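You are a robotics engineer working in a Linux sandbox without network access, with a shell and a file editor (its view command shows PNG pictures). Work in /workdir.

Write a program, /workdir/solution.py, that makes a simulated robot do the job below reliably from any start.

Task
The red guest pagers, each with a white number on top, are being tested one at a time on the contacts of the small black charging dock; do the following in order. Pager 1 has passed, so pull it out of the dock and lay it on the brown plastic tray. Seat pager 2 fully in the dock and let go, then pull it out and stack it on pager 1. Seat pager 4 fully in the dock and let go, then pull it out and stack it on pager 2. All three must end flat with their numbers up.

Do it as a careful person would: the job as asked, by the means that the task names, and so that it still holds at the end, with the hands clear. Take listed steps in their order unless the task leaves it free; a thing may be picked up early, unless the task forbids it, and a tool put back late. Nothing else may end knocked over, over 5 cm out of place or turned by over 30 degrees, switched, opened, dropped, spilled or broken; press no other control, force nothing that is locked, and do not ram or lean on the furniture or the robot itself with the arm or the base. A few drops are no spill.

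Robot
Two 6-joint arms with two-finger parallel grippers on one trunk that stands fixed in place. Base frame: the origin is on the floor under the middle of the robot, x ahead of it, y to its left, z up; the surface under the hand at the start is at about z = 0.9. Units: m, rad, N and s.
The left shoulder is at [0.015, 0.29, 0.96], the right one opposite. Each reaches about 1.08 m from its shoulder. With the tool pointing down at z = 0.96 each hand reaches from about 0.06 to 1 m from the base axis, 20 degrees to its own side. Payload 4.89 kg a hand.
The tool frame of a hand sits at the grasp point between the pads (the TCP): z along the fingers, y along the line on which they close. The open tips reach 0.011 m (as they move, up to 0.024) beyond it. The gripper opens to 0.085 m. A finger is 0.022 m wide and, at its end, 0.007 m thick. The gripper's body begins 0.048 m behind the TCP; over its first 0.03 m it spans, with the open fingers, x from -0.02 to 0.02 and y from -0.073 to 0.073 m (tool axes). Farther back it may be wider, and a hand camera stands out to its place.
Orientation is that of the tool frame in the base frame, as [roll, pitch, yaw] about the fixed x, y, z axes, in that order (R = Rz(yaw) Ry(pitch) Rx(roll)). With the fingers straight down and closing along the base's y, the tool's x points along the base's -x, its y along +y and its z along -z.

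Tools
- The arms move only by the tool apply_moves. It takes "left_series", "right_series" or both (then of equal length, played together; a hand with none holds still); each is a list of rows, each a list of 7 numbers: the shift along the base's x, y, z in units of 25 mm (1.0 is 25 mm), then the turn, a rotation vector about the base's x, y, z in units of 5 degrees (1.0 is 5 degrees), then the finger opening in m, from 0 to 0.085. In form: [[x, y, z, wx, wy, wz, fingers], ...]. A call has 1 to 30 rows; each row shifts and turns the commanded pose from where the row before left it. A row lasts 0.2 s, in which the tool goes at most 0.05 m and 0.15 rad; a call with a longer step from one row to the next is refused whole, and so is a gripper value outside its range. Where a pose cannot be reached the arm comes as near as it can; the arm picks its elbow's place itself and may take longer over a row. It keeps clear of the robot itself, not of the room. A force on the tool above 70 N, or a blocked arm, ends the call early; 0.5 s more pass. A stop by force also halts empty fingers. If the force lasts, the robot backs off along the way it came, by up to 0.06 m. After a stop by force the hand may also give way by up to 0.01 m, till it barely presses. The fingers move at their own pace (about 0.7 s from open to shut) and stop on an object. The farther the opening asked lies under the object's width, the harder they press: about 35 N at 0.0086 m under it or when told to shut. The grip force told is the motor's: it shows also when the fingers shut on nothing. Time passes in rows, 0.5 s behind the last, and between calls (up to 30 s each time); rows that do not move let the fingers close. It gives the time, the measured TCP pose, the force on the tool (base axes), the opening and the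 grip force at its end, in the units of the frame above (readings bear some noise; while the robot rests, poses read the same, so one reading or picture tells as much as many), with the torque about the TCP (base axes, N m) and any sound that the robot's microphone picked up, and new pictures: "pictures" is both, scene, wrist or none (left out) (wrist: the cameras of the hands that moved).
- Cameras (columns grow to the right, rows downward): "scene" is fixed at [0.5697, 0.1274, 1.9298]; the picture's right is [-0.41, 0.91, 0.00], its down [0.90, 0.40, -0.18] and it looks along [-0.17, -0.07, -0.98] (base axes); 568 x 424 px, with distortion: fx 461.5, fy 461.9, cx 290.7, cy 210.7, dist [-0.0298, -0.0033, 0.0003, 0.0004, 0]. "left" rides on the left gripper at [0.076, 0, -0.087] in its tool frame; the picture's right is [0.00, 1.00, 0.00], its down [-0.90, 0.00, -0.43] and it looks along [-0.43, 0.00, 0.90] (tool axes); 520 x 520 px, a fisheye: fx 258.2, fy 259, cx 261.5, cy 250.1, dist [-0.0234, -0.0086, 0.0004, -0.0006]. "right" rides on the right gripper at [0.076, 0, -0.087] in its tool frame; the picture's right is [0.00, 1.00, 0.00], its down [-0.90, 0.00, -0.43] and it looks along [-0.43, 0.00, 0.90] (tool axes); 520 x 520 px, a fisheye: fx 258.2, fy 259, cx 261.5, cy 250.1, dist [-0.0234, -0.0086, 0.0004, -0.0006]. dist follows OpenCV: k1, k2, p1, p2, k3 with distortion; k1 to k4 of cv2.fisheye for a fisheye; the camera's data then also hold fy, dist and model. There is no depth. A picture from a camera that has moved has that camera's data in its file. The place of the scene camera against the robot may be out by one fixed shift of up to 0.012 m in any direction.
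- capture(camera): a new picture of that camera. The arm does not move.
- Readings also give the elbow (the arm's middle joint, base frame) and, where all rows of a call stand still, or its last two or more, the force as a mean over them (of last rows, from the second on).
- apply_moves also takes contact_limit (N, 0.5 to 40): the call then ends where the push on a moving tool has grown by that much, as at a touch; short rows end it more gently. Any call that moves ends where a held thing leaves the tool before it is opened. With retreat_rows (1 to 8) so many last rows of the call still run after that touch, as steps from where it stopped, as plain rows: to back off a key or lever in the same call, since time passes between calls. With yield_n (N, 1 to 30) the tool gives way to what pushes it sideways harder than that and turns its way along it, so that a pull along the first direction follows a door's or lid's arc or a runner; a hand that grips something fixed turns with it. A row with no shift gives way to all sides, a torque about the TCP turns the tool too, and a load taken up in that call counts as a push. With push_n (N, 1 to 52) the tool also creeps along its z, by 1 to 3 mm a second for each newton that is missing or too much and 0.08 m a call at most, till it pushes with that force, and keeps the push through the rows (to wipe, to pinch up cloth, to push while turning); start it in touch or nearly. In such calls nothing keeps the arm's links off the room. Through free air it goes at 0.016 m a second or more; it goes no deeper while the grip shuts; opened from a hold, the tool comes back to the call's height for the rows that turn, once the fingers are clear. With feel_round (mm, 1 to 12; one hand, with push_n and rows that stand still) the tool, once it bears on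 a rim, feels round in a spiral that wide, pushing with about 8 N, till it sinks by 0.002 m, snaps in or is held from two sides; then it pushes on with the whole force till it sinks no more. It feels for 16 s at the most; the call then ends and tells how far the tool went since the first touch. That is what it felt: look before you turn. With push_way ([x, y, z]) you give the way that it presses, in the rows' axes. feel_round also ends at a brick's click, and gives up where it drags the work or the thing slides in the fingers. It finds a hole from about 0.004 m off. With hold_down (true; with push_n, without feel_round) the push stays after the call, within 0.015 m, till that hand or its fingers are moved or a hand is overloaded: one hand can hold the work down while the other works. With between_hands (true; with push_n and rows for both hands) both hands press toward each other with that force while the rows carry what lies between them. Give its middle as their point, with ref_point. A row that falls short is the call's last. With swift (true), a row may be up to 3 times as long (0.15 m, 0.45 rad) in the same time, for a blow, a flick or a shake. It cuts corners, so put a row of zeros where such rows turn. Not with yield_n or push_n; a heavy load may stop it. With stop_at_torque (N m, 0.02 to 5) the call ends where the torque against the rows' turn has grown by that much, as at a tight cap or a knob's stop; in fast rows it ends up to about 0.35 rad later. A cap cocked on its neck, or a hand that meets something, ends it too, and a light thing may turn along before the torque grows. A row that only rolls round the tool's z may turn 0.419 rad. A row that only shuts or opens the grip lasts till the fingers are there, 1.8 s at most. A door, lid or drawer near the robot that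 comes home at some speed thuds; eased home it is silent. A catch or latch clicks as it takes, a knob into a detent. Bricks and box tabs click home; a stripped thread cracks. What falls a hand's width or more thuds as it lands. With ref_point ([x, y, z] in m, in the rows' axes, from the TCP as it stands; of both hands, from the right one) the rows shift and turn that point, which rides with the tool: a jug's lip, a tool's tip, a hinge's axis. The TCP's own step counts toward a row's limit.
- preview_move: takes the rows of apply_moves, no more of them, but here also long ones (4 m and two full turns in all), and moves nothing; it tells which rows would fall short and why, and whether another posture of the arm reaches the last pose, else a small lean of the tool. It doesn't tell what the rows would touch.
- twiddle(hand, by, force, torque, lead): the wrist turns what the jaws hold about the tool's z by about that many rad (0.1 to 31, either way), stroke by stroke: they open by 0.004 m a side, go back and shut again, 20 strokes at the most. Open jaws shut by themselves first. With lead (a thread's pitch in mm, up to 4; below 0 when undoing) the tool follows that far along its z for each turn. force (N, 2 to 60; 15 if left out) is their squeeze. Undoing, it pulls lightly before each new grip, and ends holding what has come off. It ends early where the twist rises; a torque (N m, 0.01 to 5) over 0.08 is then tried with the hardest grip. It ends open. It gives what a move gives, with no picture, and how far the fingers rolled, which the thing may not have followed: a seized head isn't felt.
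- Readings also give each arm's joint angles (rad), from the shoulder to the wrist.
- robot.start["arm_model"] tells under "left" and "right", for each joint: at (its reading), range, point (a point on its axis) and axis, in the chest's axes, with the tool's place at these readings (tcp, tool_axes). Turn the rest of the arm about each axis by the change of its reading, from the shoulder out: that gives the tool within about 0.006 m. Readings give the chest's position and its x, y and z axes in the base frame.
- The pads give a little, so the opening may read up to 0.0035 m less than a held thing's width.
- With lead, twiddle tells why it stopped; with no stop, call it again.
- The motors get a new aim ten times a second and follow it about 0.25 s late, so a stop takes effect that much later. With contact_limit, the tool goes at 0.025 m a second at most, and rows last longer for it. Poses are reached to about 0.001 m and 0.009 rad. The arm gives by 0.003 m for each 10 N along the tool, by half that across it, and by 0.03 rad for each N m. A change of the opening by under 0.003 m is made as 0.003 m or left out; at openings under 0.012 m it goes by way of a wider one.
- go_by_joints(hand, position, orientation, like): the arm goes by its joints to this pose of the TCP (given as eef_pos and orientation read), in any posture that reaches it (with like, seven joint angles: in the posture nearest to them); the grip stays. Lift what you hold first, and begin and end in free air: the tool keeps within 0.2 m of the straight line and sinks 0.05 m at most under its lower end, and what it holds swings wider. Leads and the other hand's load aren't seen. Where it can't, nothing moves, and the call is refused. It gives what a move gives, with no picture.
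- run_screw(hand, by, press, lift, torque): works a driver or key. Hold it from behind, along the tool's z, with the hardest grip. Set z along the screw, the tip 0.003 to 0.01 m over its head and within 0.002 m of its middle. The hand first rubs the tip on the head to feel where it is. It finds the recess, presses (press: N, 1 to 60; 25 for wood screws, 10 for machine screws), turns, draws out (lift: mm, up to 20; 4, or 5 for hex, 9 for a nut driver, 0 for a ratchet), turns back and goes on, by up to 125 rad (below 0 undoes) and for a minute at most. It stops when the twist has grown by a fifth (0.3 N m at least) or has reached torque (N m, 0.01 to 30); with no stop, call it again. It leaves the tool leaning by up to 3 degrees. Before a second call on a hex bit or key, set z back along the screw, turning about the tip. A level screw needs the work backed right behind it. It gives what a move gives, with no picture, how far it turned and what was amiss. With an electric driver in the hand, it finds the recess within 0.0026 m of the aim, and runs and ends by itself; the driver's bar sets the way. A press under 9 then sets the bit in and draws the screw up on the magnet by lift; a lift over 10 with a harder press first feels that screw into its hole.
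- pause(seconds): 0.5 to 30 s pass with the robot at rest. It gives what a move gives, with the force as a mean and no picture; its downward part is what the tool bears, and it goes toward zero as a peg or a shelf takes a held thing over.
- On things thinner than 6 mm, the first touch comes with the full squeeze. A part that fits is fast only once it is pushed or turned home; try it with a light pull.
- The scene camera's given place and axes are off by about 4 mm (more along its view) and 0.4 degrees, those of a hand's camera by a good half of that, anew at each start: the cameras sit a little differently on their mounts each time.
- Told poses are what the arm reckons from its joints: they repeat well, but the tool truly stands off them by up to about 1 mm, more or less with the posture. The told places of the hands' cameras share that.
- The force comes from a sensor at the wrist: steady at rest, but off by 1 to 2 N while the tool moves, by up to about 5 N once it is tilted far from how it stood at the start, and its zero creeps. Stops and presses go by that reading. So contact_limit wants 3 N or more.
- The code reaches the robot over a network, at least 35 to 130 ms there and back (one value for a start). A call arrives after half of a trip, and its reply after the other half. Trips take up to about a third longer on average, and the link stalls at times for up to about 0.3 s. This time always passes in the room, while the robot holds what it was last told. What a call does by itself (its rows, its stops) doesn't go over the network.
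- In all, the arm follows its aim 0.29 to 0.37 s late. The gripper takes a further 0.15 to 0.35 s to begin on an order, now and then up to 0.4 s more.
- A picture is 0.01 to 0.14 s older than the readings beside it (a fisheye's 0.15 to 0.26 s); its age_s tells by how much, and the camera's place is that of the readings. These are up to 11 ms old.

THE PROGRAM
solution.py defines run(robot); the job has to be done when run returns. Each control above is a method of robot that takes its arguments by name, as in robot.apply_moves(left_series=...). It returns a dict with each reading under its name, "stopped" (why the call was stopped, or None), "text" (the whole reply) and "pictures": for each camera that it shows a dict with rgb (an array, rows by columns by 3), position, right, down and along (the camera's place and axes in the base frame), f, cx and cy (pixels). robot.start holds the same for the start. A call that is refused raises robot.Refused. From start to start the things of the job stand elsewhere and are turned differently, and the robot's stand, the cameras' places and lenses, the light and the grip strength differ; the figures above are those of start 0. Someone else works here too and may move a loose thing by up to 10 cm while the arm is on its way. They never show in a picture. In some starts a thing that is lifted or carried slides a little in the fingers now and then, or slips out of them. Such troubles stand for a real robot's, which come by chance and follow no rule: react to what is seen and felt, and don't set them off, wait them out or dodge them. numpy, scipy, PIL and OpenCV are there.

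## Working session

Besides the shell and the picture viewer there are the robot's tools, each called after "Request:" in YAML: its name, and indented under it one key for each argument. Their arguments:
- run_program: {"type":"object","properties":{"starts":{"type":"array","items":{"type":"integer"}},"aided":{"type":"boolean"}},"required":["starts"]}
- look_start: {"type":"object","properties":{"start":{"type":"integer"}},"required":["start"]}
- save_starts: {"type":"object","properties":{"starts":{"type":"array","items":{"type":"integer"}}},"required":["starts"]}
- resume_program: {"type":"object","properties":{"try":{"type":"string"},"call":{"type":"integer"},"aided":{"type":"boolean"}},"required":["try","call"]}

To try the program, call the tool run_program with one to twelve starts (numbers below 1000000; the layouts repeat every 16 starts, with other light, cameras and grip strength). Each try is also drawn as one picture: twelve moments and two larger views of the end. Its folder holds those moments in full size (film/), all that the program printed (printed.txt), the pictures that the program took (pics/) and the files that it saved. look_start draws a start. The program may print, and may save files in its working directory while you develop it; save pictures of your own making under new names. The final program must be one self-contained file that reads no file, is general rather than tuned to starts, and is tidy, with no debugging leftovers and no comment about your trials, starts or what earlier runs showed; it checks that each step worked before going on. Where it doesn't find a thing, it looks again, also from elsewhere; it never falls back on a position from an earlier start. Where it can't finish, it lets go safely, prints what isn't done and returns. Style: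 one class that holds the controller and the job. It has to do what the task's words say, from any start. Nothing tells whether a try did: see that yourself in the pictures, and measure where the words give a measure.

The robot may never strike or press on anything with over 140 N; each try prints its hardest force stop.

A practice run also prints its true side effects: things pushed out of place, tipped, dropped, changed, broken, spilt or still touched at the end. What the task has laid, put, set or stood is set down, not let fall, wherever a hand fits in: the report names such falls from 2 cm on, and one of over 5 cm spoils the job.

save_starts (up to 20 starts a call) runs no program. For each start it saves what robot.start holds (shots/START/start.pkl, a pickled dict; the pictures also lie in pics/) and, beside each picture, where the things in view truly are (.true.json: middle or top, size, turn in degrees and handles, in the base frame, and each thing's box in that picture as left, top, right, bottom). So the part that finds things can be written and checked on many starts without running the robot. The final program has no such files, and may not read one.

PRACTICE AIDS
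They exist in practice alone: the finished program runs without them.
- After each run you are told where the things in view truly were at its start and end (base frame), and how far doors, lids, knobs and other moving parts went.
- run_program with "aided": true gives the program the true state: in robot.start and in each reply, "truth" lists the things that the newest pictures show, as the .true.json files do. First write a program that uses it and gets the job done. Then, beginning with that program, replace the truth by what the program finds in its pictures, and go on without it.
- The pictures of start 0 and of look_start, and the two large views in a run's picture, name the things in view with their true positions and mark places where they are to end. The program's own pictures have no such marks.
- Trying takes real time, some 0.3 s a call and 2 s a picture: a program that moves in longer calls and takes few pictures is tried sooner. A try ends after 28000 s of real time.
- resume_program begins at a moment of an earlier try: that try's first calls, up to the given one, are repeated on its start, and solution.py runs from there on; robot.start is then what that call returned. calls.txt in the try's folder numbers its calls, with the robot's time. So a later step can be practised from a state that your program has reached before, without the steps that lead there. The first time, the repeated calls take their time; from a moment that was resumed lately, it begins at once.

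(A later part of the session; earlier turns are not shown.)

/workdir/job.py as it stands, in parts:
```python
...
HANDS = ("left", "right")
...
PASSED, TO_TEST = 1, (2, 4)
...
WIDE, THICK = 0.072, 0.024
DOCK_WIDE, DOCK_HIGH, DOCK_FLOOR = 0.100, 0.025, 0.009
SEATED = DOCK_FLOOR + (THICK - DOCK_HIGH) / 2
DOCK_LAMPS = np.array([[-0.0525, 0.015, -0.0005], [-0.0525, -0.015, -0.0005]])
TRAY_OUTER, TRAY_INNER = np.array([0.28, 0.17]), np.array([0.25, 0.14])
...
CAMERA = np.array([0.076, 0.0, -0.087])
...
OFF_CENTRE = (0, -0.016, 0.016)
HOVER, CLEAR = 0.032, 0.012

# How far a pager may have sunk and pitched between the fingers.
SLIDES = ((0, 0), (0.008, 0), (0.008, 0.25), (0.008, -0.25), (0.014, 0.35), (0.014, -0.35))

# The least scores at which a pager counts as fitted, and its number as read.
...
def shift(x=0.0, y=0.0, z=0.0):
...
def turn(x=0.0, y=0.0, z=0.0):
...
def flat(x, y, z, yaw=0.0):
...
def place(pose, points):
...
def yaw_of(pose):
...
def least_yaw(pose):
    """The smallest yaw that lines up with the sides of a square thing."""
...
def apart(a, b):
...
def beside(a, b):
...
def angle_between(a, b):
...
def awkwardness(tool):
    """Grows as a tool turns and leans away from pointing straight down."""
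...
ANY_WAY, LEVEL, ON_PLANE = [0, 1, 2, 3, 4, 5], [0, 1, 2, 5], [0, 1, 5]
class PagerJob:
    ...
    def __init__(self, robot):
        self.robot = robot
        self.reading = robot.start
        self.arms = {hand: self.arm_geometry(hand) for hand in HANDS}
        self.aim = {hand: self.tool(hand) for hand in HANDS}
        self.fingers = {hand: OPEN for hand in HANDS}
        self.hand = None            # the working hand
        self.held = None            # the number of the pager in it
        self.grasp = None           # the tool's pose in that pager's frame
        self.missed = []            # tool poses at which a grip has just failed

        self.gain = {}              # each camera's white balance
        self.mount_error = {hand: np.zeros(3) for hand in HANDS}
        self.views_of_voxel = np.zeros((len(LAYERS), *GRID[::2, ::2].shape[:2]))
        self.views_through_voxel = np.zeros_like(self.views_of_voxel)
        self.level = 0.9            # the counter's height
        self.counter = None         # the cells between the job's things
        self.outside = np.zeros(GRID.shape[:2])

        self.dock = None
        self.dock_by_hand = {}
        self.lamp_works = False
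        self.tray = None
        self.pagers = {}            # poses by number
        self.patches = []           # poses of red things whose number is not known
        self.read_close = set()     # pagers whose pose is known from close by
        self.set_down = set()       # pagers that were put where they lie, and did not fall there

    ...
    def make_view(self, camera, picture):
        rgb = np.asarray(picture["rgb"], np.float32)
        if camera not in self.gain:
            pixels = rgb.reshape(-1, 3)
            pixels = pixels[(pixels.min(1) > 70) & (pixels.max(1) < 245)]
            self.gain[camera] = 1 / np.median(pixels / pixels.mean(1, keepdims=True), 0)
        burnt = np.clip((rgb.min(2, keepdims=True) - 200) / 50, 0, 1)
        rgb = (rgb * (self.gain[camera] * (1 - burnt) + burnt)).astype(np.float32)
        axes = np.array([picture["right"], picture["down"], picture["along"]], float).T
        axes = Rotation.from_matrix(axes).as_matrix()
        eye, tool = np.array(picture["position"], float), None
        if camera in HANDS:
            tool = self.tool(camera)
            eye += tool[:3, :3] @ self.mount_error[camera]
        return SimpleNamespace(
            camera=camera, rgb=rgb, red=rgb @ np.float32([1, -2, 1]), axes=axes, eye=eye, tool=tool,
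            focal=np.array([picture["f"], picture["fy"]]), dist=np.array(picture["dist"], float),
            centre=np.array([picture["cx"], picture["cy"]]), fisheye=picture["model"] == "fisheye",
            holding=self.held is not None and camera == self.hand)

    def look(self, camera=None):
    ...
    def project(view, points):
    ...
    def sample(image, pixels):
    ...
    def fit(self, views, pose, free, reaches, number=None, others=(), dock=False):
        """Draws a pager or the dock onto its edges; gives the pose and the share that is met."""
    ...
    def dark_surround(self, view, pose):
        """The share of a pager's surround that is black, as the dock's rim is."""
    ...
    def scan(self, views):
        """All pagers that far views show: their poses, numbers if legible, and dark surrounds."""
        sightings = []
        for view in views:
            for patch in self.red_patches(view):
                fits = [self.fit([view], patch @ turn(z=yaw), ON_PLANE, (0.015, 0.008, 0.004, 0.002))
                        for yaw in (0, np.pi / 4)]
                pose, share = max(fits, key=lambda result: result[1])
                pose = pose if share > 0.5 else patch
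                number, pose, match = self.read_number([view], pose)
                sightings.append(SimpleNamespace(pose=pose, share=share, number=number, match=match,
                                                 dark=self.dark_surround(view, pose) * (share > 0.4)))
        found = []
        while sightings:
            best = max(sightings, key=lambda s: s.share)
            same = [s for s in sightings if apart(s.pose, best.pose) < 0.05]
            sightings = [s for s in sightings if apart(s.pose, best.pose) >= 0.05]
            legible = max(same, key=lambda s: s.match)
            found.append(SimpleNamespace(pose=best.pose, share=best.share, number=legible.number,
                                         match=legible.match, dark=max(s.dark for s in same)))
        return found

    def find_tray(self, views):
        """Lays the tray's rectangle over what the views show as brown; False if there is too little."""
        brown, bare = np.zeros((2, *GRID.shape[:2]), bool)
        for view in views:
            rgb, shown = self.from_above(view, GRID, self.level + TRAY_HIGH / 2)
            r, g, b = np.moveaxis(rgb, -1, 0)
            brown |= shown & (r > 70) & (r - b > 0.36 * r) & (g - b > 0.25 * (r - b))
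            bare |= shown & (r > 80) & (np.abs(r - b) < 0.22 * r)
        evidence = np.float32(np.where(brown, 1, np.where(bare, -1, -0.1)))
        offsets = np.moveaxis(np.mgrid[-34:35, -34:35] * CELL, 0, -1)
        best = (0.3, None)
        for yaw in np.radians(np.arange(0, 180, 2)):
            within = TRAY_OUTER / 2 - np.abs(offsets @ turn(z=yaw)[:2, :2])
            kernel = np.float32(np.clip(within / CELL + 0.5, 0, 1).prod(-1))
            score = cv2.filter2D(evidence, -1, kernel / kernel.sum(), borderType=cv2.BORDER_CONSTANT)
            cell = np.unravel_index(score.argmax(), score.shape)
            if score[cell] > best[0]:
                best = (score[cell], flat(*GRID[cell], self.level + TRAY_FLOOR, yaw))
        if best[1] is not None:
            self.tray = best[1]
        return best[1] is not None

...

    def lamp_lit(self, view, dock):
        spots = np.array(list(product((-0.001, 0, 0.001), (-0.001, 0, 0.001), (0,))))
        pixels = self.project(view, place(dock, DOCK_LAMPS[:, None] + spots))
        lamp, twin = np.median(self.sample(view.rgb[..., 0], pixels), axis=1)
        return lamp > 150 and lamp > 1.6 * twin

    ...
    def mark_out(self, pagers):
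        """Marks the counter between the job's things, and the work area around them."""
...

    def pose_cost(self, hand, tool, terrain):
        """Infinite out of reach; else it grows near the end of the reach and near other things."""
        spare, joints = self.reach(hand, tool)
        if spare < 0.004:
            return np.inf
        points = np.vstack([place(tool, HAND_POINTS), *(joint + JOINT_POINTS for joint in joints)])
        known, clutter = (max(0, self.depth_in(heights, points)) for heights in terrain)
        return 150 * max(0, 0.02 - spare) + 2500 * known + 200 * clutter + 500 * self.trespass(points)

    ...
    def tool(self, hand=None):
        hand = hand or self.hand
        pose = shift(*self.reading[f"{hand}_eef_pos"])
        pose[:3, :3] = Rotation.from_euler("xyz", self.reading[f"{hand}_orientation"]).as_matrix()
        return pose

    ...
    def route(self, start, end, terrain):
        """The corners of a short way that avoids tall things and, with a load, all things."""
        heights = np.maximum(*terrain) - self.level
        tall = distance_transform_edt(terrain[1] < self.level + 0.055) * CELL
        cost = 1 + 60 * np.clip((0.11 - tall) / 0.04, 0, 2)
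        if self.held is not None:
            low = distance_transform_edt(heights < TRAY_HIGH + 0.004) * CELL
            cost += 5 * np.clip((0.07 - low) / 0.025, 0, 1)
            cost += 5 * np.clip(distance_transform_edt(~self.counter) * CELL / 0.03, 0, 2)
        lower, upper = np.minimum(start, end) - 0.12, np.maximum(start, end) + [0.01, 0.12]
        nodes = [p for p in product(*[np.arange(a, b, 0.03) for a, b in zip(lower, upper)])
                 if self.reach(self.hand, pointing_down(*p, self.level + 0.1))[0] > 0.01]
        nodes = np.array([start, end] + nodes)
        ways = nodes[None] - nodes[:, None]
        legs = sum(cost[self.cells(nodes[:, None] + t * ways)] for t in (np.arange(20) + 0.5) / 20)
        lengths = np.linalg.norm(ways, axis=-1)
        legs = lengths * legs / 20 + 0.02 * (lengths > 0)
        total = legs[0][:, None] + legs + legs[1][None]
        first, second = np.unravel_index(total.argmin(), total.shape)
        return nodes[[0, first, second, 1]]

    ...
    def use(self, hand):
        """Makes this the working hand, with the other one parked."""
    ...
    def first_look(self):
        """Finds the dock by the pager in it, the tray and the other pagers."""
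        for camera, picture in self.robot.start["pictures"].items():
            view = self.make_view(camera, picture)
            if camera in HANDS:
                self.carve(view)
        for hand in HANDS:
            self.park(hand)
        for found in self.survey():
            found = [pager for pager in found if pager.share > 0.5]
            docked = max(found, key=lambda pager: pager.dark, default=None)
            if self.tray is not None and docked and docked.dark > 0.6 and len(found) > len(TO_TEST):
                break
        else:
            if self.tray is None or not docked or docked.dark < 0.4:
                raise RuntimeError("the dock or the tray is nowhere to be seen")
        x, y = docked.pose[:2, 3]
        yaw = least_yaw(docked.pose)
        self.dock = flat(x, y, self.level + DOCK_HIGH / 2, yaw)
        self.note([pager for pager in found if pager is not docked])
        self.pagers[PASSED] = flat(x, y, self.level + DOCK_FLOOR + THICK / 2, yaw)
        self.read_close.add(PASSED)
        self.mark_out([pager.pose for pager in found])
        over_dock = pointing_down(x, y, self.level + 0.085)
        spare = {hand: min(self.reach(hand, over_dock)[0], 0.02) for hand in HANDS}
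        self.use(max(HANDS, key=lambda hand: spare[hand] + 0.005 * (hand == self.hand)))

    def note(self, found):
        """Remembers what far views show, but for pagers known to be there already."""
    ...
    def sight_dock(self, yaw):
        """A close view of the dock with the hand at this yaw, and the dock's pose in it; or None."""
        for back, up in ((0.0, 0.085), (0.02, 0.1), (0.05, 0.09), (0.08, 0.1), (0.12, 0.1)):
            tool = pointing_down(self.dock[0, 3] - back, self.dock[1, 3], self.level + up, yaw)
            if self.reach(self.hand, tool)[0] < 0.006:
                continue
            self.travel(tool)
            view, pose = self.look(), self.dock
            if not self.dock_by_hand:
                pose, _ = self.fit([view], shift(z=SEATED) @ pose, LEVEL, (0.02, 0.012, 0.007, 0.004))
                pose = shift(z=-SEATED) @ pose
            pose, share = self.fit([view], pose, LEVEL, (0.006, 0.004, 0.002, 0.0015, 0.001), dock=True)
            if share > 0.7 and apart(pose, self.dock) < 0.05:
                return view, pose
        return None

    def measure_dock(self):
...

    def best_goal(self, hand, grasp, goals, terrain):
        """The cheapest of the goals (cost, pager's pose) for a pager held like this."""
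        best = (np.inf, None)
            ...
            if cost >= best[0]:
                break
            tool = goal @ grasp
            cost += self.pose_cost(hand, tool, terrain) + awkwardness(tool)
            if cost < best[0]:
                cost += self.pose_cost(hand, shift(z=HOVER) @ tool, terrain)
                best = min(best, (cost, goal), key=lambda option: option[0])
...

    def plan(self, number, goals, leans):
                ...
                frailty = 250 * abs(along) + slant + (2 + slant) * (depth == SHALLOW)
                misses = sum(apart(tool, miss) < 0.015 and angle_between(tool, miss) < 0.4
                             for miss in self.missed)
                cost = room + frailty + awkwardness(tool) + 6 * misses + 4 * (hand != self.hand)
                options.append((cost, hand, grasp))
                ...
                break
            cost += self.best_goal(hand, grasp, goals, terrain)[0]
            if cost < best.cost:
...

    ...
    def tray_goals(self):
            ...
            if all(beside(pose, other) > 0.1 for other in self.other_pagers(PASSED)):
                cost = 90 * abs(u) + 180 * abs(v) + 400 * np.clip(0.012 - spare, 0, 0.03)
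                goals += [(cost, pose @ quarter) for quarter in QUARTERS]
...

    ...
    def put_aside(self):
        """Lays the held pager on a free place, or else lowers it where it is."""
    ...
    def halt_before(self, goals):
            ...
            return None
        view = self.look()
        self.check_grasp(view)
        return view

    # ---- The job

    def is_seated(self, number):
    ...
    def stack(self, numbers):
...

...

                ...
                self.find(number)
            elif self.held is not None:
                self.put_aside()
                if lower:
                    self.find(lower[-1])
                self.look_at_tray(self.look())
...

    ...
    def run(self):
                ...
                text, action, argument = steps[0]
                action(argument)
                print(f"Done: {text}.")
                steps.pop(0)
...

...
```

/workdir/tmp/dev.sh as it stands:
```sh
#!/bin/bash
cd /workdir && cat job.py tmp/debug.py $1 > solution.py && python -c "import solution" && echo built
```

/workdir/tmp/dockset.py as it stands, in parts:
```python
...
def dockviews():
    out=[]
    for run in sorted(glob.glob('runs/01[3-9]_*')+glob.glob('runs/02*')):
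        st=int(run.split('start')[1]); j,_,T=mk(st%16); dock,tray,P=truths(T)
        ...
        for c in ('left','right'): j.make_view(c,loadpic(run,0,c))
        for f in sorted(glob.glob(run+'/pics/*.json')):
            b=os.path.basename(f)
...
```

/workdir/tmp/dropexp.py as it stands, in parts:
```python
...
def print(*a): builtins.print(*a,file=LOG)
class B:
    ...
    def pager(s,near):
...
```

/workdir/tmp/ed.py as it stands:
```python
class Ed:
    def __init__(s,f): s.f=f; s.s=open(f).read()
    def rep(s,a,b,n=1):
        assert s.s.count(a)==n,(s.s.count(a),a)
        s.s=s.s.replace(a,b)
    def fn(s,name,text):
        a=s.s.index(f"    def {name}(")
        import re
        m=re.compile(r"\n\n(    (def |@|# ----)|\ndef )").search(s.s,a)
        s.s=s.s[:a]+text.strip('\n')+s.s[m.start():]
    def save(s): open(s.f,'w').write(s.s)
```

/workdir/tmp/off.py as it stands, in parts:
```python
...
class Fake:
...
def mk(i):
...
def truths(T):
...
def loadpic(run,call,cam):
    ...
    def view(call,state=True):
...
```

View /workdir/tmp/m.png

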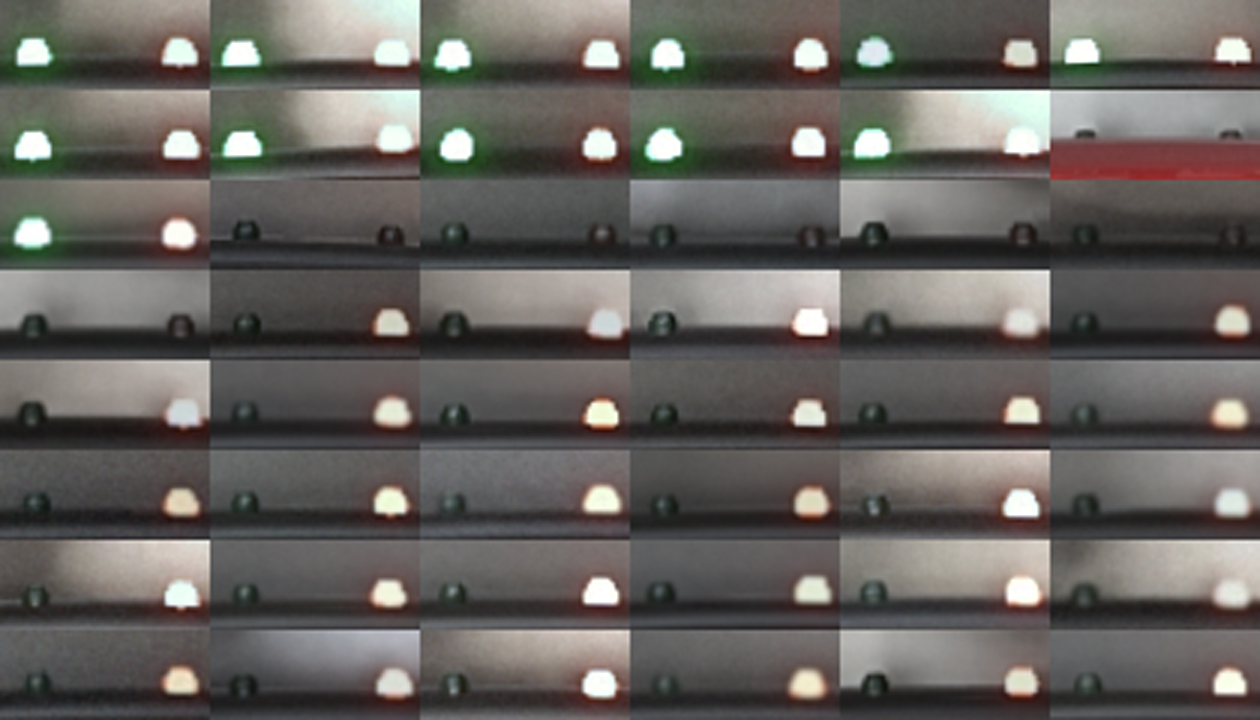

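```bash
cd /workdir && cat > tmp/e1.py <<'EOF'
from ed import Ed
e=Ed('job.py')
e.rep("DOCK_LAMPS = np.array([[-0.0525, 0.015, -0.0005], [-0.0525, -0.015, -0.0005]])","DOCK_LAMP = np.array([-0.0525, 0.015, -0.0005])")
e.fn('lamp_lit','''
    def lamp_lit(self, view, dock):
        spots = DOCK_LAMP + list(product((-0.001, 0, 0.001), (-0.001, 0, 0.001), (0,)))
        return np.median(self.sample(view.rgb[..., 0], self.project(view, place(dock, spots)))) > 150
''')
e.rep('''    def find_tray(self, views):''','''    def fit_dock(self, view, near):
        """The best fit of the dock's outline around a rough pose, and the share that is met."""
        best = (near, 0.0)
        for (x, y), yaw in product(((0, 0), (1, 0), (-1, 0), (0, 1), (0, -1)), (0, -30, 30)):
            pose = shift(0.02 * x, 0.02 * y) @ near @ turn(z=np.radians(yaw))
            pose, _ = self.fit([view], pose, ON_PLANE, (0.02, 0.012, 0.007), dock=True)
            pose, share = self.fit([view], pose, LEVEL, (0.006, 0.004, 0.002, 0.0015, 0.001), dock=True)
            if share > best[1] and apart(pose, near) < 0.05:
                best = (pose @ turn(z=least_yaw(pose) - yaw_of(pose)), share)
            if best[1] > 0.92:
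                break
        return best

    def find_tray(self, views):''')
e.rep('''            view, pose = self.look(), self.dock
            if not self.dock_by_hand:
                pose, _ = self.fit([view], shift(z=SEATED) @ pose, LEVEL, (0.02, 0.012, 0.007, 0.004))
                pose = shift(z=-SEATED) @ pose
            pose, share = self.fit([view], pose, LEVEL, (0.006, 0.004, 0.002, 0.0015, 0.001), dock=True)
            if share > 0.7 and apart(pose, self.dock) < 0.05:
                return view, pose
        return None
''','''            view = self.look()
            pose, share = self.fit_dock(view, self.dock)
            if share > (0.85 if not self.dock_by_hand else 0.65):
                return view, pose
        return None
''')
e.save()
EOF
PYTHONPATH=$PYTHONPATH:tmp python tmp/e1.py && cat > tmp/d4.py <<'EOF'
from off import *
import os
res=[]
for run in sorted(glob.glob('runs/01[1-9]_*')+glob.glob('runs/02*')):
    st=int(run.split('start')[1]); j,_,T=mk(st%16); dock,tray,P=truths(T); j.gain={}
    for c in ('left','right','scene'): j.make_view(c,loadpic(run,0,c))
    fs=[os.path.basename(f)[:-5] for f in sorted(glob.glob(run+'/pics/*.json')) if 'true' not in f and '/000_' not in f][:5]
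    line=[]
    for b in fs:
        n,c=b.split('_'); p=loadpic(run,int(n),c)
        if c!='scene':
            ax=np.array([p['right'],p['down'],p['along']]).T
            Rt=Rotation.from_matrix(ax@np.array([[0,1,0],[-.9,0,-.43],[-.43,0,.9]])).as_matrix(); pos=np.array(p['position'])-Rt@CAMERA
            if pos[2]<1.1: break
            j.reading=dict(j.reading); j.reading[c+'_eef_pos']=pos; j.reading[c+'_orientation']=Rotation.from_matrix(Rt).as_euler('xyz')
        v=j.make_view(c,p); F=j.scan([v])
        d=[f for f in F if beside(f.pose,dock)<.04]; o=max([f.dark for f in F if beside(f.pose,dock)>=.04],default=0)
        s='%s:'%c[0]
        if d:
            d=d[0]; s+='s%.2f d%.2f e%.0f y%.0f'%(d.share,j.dark_surround(v,d.pose),1000*beside(d.pose,dock),np.degrees(least_yaw(d.pose)))
        else: s+='none'
        oo=max([j.dark_surround(v,f.pose) for f in F if beside(f.pose,dock)>=.04],default=0)
        if oo>.2: s+=' OTHER %.2f/%.2f'%(o,oo)
        line.append(s)
    print(run[5:].replace('_start','/'),' | '.join(line))
EOF
PYTHONPATH=$PYTHONPATH:tmp python tmp/d4.py
```

```text
011/10 s:s0.44 d1.00 e10 y0 | r:s0.58 d0.56 e15 y3
011/11 s:s0.69 d1.00 e8 y-0 | r:s0.55 d0.62 e3 y3
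011/12 s:s0.62 d1.00 e6 y-2 | r:s0.66 d0.38 e5 y3
011/13 s:s0.58 d0.94 e2 y8 | r:s0.52 d0.19 e8 y1
011/14 s:s0.71 d1.00 e9 y-0 | r:s0.59 d0.19 e2 y-0
011/7 s:s0.52 d0.94 e16 y1 | r:s0.68 d0.62 e5 y-0
012/11 s:s0.69 d1.00 e8 y-0 | r:s0.63 d0.62 e3 y2
012/3 s:s0.77 d1.00 e14 y2 | r:none
012/5 s:s0.63 d0.81 e22 y-5 | r:s0.99 d0.62 e6 y-0
012/8 s:s0.85 d1.00 e16 y-0 | r:none
013/16 s:s0.67 d1.00 e6 y1 | r:s0.61 d0.44 e1 y-1
013/19 s:s0.47 d1.00 e4 y0 | r:none | r:s0.63 d1.00 e4 y-1
013/22 s:s0.74 d1.00 e16 y-3 | r:none
013/24 s:s0.51 d1.00 e4 y-42 | r:none
013/25 s:s0.63 d1.00 e7 y-0 | r:s0.86 d0.62 e8 y-0
013/31 s:s0.69 d1.00 e5 y-4 | r:none
014/35 s:s0.94 d1.00 e16 y-1 | r:none
014/40 s:s0.84 d1.00 e5 y0 | r:none
014/41 s:s0.74 d1.00 e9 y1 | r:s0.61 d0.31 e21 y44
014/47 s:s0.68 d0.75 e12 y-1 | r:none
014/56 s:s0.41 d1.00 e12 y0 | r:none | r:s0.64 d1.00 e7 y-1
014/63 s:s0.68 d1.00 e5 y3 | r:none
015/32 s:s0.88 d1.00 e1 y-1 | r:s0.60 d0.62 e4 y-2
015/39 s:s0.78 d1.00 e2 y-2 | r:s1.00 d0.62 e9 y0
015/44 s:s0.76 d1.00 e9 y-1 | r:s0.53 d0.62 e2 y1
015/46 s:s0.88 d1.00 e10 y1 | r:s1.00 d0.62 e6 y0
015/51 s:s0.64 d1.00 e7 y-0 | r:none
015/57 s:s0.56 d1.00 e15 y1 | r:s0.87 d0.62 e3 y-0
015/72 s:s0.75 d1.00 e8 y-0 | r:none
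015/79 s:s0.58 d1.00 e8 y1 | r:none
016/100 s:s0.69 d1.00 e14 y1 | r:s0.96 d0.62 e11 y1
016/101 s:s0.88 d1.00 e5 y2 | r:s1.00 d0.62 e6 y0
016/102 s:s0.43 d1.00 e6 y0 | r:none | r:s0.69 d0.75 e13 y0
016/103 s:s0.80 d1.00 e7 y0 | r:s0.58 d0.62 e1 y-0
016/104 s:s0.82 d1.00 e4 y-0 | r:none
016/105 s:s0.57 d1.00 e10 y3 | r:s0.58 d0.62 e5 y-1
016/106 s:s0.72 d1.00 e4 y0 | r:s0.59 d1.00 e2 y-3
016/107 s:s0.78 d1.00 e2 y-1 | r:s0.60 d0.44 e4 y4
017/108 s:s0.47 d1.00 e10 y0 | r:s0.59 d0.50 e3 y-2
017/109 s:s0.61 d0.94 e2 y5 | r:s0.41 d0.75 e13 y0
017/110 s:s0.51 d1.00 e12 y7 | r:s0.57 d0.62 e6 y1
017/111 s:s0.78 d1.00 e11 y2 | r:none
017/112 s:s0.56 d1.00 e9 y-1 | r:s0.60 d0.62 e2 y-1
017/113 s:s0.63 d1.00 e6 y0 | r:s1.00 d0.62 e11 y1
017/114 s:s0.82 d1.00 e3 y-3 | r:s0.45 d0.56 e23 y36
017/115 s:s0.53 d0.88 e7 y43 | r:none
018/110 s:s0.50 d1.00 e8 y0 | r:s0.59 d0.62 e6 y1
018/111 s:s0.78 d1.00 e11 y2 | r:none
018/115 s:s0.53 d0.88 e7 y43 | r:none
```

```bash
cd /workdir && cat > tmp/e2.py <<'EOF'
from ed import Ed
e=Ed('job.py')
e.rep("dark=self.dark_surround(view, pose) * (share > 0.4)))","dark=self.dark_surround(view, pose) * (share > 0.3)))")
e.rep('''            found = [pager for pager in found if pager.share > 0.5]
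            docked = max(found, key=lambda pager: pager.dark, default=None)
            if self.tray is not None and docked and docked.dark > 0.6 and len(found) > len(TO_TEST):
                break
''','''            docked = max(found, key=lambda pager: pager.dark, default=None)
            loose = [pager for pager in found if pager.share > 0.5 and pager is not docked]
            if self.tray is not None and docked and docked.dark > 0.6 and len(loose) >= len(TO_TEST):
                break
''')
e.rep('''        yaw = least_yaw(docked.pose)
        self.dock = flat(x, y, self.level + DOCK_HIGH / 2, yaw)
        self.note([pager for pager in found if pager is not docked])
        self.pagers[PASSED] = flat(x, y, self.level + DOCK_FLOOR + THICK / 2, yaw)
        self.read_close.add(PASSED)
        self.mark_out([pager.pose for pager in found])
''','''        self.dock = flat(x, y, self.level + DOCK_HIGH / 2, least_yaw(docked.pose))
        self.note(loose)
        self.pagers[PASSED] = shift(z=SEATED) @ self.dock
        self.read_close.add(PASSED)
        self.mark_out([pager.pose for pager in [docked, *loose]])
''')
e.rep('''        self.use(max(HANDS, key=lambda hand: spare[hand] + 0.005 * (hand == self.hand)))
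''','''        self.use(max(HANDS, key=lambda hand: spare[hand] + 0.005 * (hand == self.hand)))
        self.pagers[PASSED] = shift(z=SEATED) @ self.dock
''')
e.rep("share > (0.85 if not self.dock_by_hand else 0.65)","share > (0.65 if self.dock_by_hand else 0.85)")
# reach margin
e.rep('''HOVER, CLEAR = 0.032, 0.012
''','''HOVER, CLEAR = 0.032, 0.012

# The reach that a plan keeps in hand, since a pager never sits in the fingers quite as planned.
RESERVE = 0.008
''')
e.rep('''    def pose_cost(self, hand, tool, terrain):''','''    def pose_cost(self, hand, tool, terrain, reserve=0.0):''')
e.rep('''        if spare < 0.004:
            return np.inf
''','''        spare -= reserve
        if spare < 0.004:
            return np.inf
''')
e.rep("def best_goal(self, hand, grasp, goals, terrain):","def best_goal(self, hand, grasp, goals, terrain, reserve=0.0):")
e.rep("cost += self.pose_cost(hand, tool, terrain) + awkwardness(tool)","cost += self.pose_cost(hand, tool, terrain, reserve) + awkwardness(tool)")
e.rep("cost += self.pose_cost(hand, shift(z=HOVER) @ tool, terrain)","cost += self.pose_cost(hand, shift(z=HOVER) @ tool, terrain, reserve)")
e.rep("cost += self.best_goal(hand, grasp, goals, terrain)[0]","cost += self.best_goal(hand, grasp, goals, terrain, RESERVE)[0]")
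e.rep("400 * np.clip(0.012 - spare, 0, 0.03)","400 * np.clip(0.012 + RESERVE - spare, 0, 0.03)")
# setbacks
e.rep('''        self.missed = []            # tool poses at which a grip has just failed
''','''        self.missed = []            # tool poses at which a grip has just failed
        self.turned_back = []       # hands that have not got a pager to its goal in this step
''')
e.rep('''                misses = sum(apart(tool, miss) < 0.015 and angle_between(tool, miss) < 0.4
                             for miss in self.missed)
''','''                misses = sum(apart(tool, miss) < 0.015 and angle_between(tool, miss) < 0.4
                             for miss in self.missed) + self.turned_back.count(hand) / 2
''')
e.rep('''                if self.held is not None:
                    self.put_aside()
        raise RuntimeError(f"pager {number} doesn't go''','''                if self.held is not None:
                    self.turned_back.append(self.hand)
                    self.put_aside()
        raise RuntimeError(f"pager {number} doesn't go''')
e.rep('''            elif self.held is not None:
                self.put_aside()
                if lower:''','''            elif self.held is not None:
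                self.turned_back.append(self.hand)
                self.put_aside()
                if lower:''')
e.rep('''                action(argument)
''','''                self.turned_back = []
                action(argument)
''')
e.save()
EOF
PYTHONPATH=$PYTHONPATH:tmp python tmp/e2.py && PYTHONPATH=$PYTHONPATH:tmp python tmp/t6.py; awk 'length>105' job.py
```

```text
0 [0. 0.] dock L40 R79 top L423 R89 r2(l0 o0 79>108) r3(l0 o0 352>79) r2(l0 o0 79>99) r2(l0 o0 272>79) r2(l0 o0 79>90)
1 [-0.  0.] dock L40 R79 top L408 R103 r3(l0 o0 79>123) r2(l0 o0 310>79) r3(l0 o0 79>114) r3(l0 o0 286>79) r3(l0 o0 79>105)
2 [0. 0.] dock L-27 R56 top L319 R50 r2(l0 o0 57>68) r3(l0 o0 312>57) r2(l0 o0 57>60) r2(l0 o0 295>57) r2(l0 o0 57>50)
3 [-0.02  0.  ] dock L106 R95 top L410 R-16 l8(l0 o0 106>446) l2(l0 o0 409>106) l2(l0 o0 106>429) l3(l0 o0 268>106) l2(l0 o0 106>412)
4 [0. 0.] dock L39 R78 top L390 R102 r2(l0 o0 79>122) r3(l0 o0 343>79) r2(l0 o0 79>113) r3(l0 o0 236>79) r2(l0 o0 79>103)
5 [ 0. -0.] dock L40 R79 top L368 R31 r2(l0 o0 79>49) r2(l0 o0 398>79) r2(l0 o0 79>40) r3(l0 o0 339>79) r2(l0 o0 79>32)
6 [0. 0.] dock L23 R14 top L405 R57 r3(l0 o0 14>76) r5(l0 o0 207>14) r3(l0 o0 14>67) r5(l0 o0 232>14) r3(l0 o0 14>58)
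7 [0. 0.] dock L40 R78 top L396 R127 r3(l0 o0 79>148) r2(l0 o0 319>79) r3(l0 o0 79>138) r2(l0 o0 274>79) r3(l0 o0 79>128)
8 [0.02 0.  ] dock L65 R55 top L401 R-33 l8(l0 o0 65>436) l3(l0 o0 314>65) l2(l0 o0 65>420) l3(l0 o0 154>65) l2(l0 o0 65>403)
9 [-0.06  -0.015] dock L-1 R36 top L387 R16 r13(l0 o0 36>34) r2(l0 o0 334>36) r2(l0 o0 36>26) r2(l0 o0 275>36) r4(l0 o0 36>17)
10 [ 0. -0.] dock L13 R100 top L397 R84 r2(l0 o0 100>104) r2(l0 o0 317>100) r2(l0 o0 100>95) r3(l0 o0 319>100) r2(l0 o0 100>85)
11 [-0.  0.] dock L-1 R36 top L381 R67 r2(l0 o0 36>86) r3(l0 o0 262>36) r2(l0 o0 36>77) r2(l0 o0 231>36) r2(l0 o0 36>68)
12 [ 0. -0.] dock L-1 R36 top L353 R110 r2(l0 o0 36>131) r2(l0 o0 310>36) r2(l0 o0 36>121) r3(l0 o0 215>36) r2(l0 o0 36>112)
13 [0. 0.] dock L-1 R36 top L376 R26 r2(l0 o0 36>44) r2(l0 o0 319>36) r2(l0 o0 36>36) r3(l0 o0 235>36) r2(l0 o0 36>27)
14 [-0.  0.] dock L40 R79 top L384 R133 r2(l0 o0 79>154) r3(l0 o0 315>79) r2(l0 o0 79>145) r2(l0 o0 357>79) r2(l0 o0 79>134)
15 [0.02 0.  ] dock L65 R55 top L430 R-12 l8(l0 o0 65>468) l2(l0 o0 301>65) l2(l0 o0 65>450) l3(l0 o0 148>65) l2(l0 o0 65>432)
```

```bash
cd /workdir && cp job.py tmp/job_v6.py && tmp/dev.sh; cat tmp/sum.py
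```

```text
built
# summary of runs: python tmp/sum.py 010
import sys,glob,re
for run in sorted(glob.glob(f'runs/{sys.argv[1]}_start*'),key=lambda r:int(r.split('start')[1])):
    L=open(run+'/log.txt').read().split('\n'); P=open(run+'/printed.txt').read()
    c=lambda k:sum(k in l for l in L)
    errs=[max(abs(float(x)) for x in re.search(r'ERR \[(.*?)\]',l).group(1).split()) for l in L if 'ERR' in l]
    hands=''.join(l.split('park ')[1][0] for l in L if '> park' in l)[2:]
    odd=[l.strip()[:110]+' '+l.split('STOP')[1][-60:] for l in L if 'STOP' in l and 'changed by as much' not in l and 'left the tool' not in l]
    md=[l.strip()[15:95] for l in L if '< measure_dock' in l]
    print(run[5:],'done',P.count('Done'),'slips',P.count('slipped'),'inj',[l.split()[1] for l in L if 'INJECT' in l] or '','takes',c('> take'),'takeF',c('< take False'),'putF',c('< put False'),'aside',c('> put_aside'),'exF',c('< examine False'),'cgF',c('check_grasp False'),'seatF',c('is_seated False'),'travF',c('travel False'),'parks',hands,'maxerr %.1f'%max(errs or [0]),P.strip().split('\n')[-1])
    if len(sys.argv)>2:
        for x in md: print('    ',x)
    for x in odd: print('    !',x)
```

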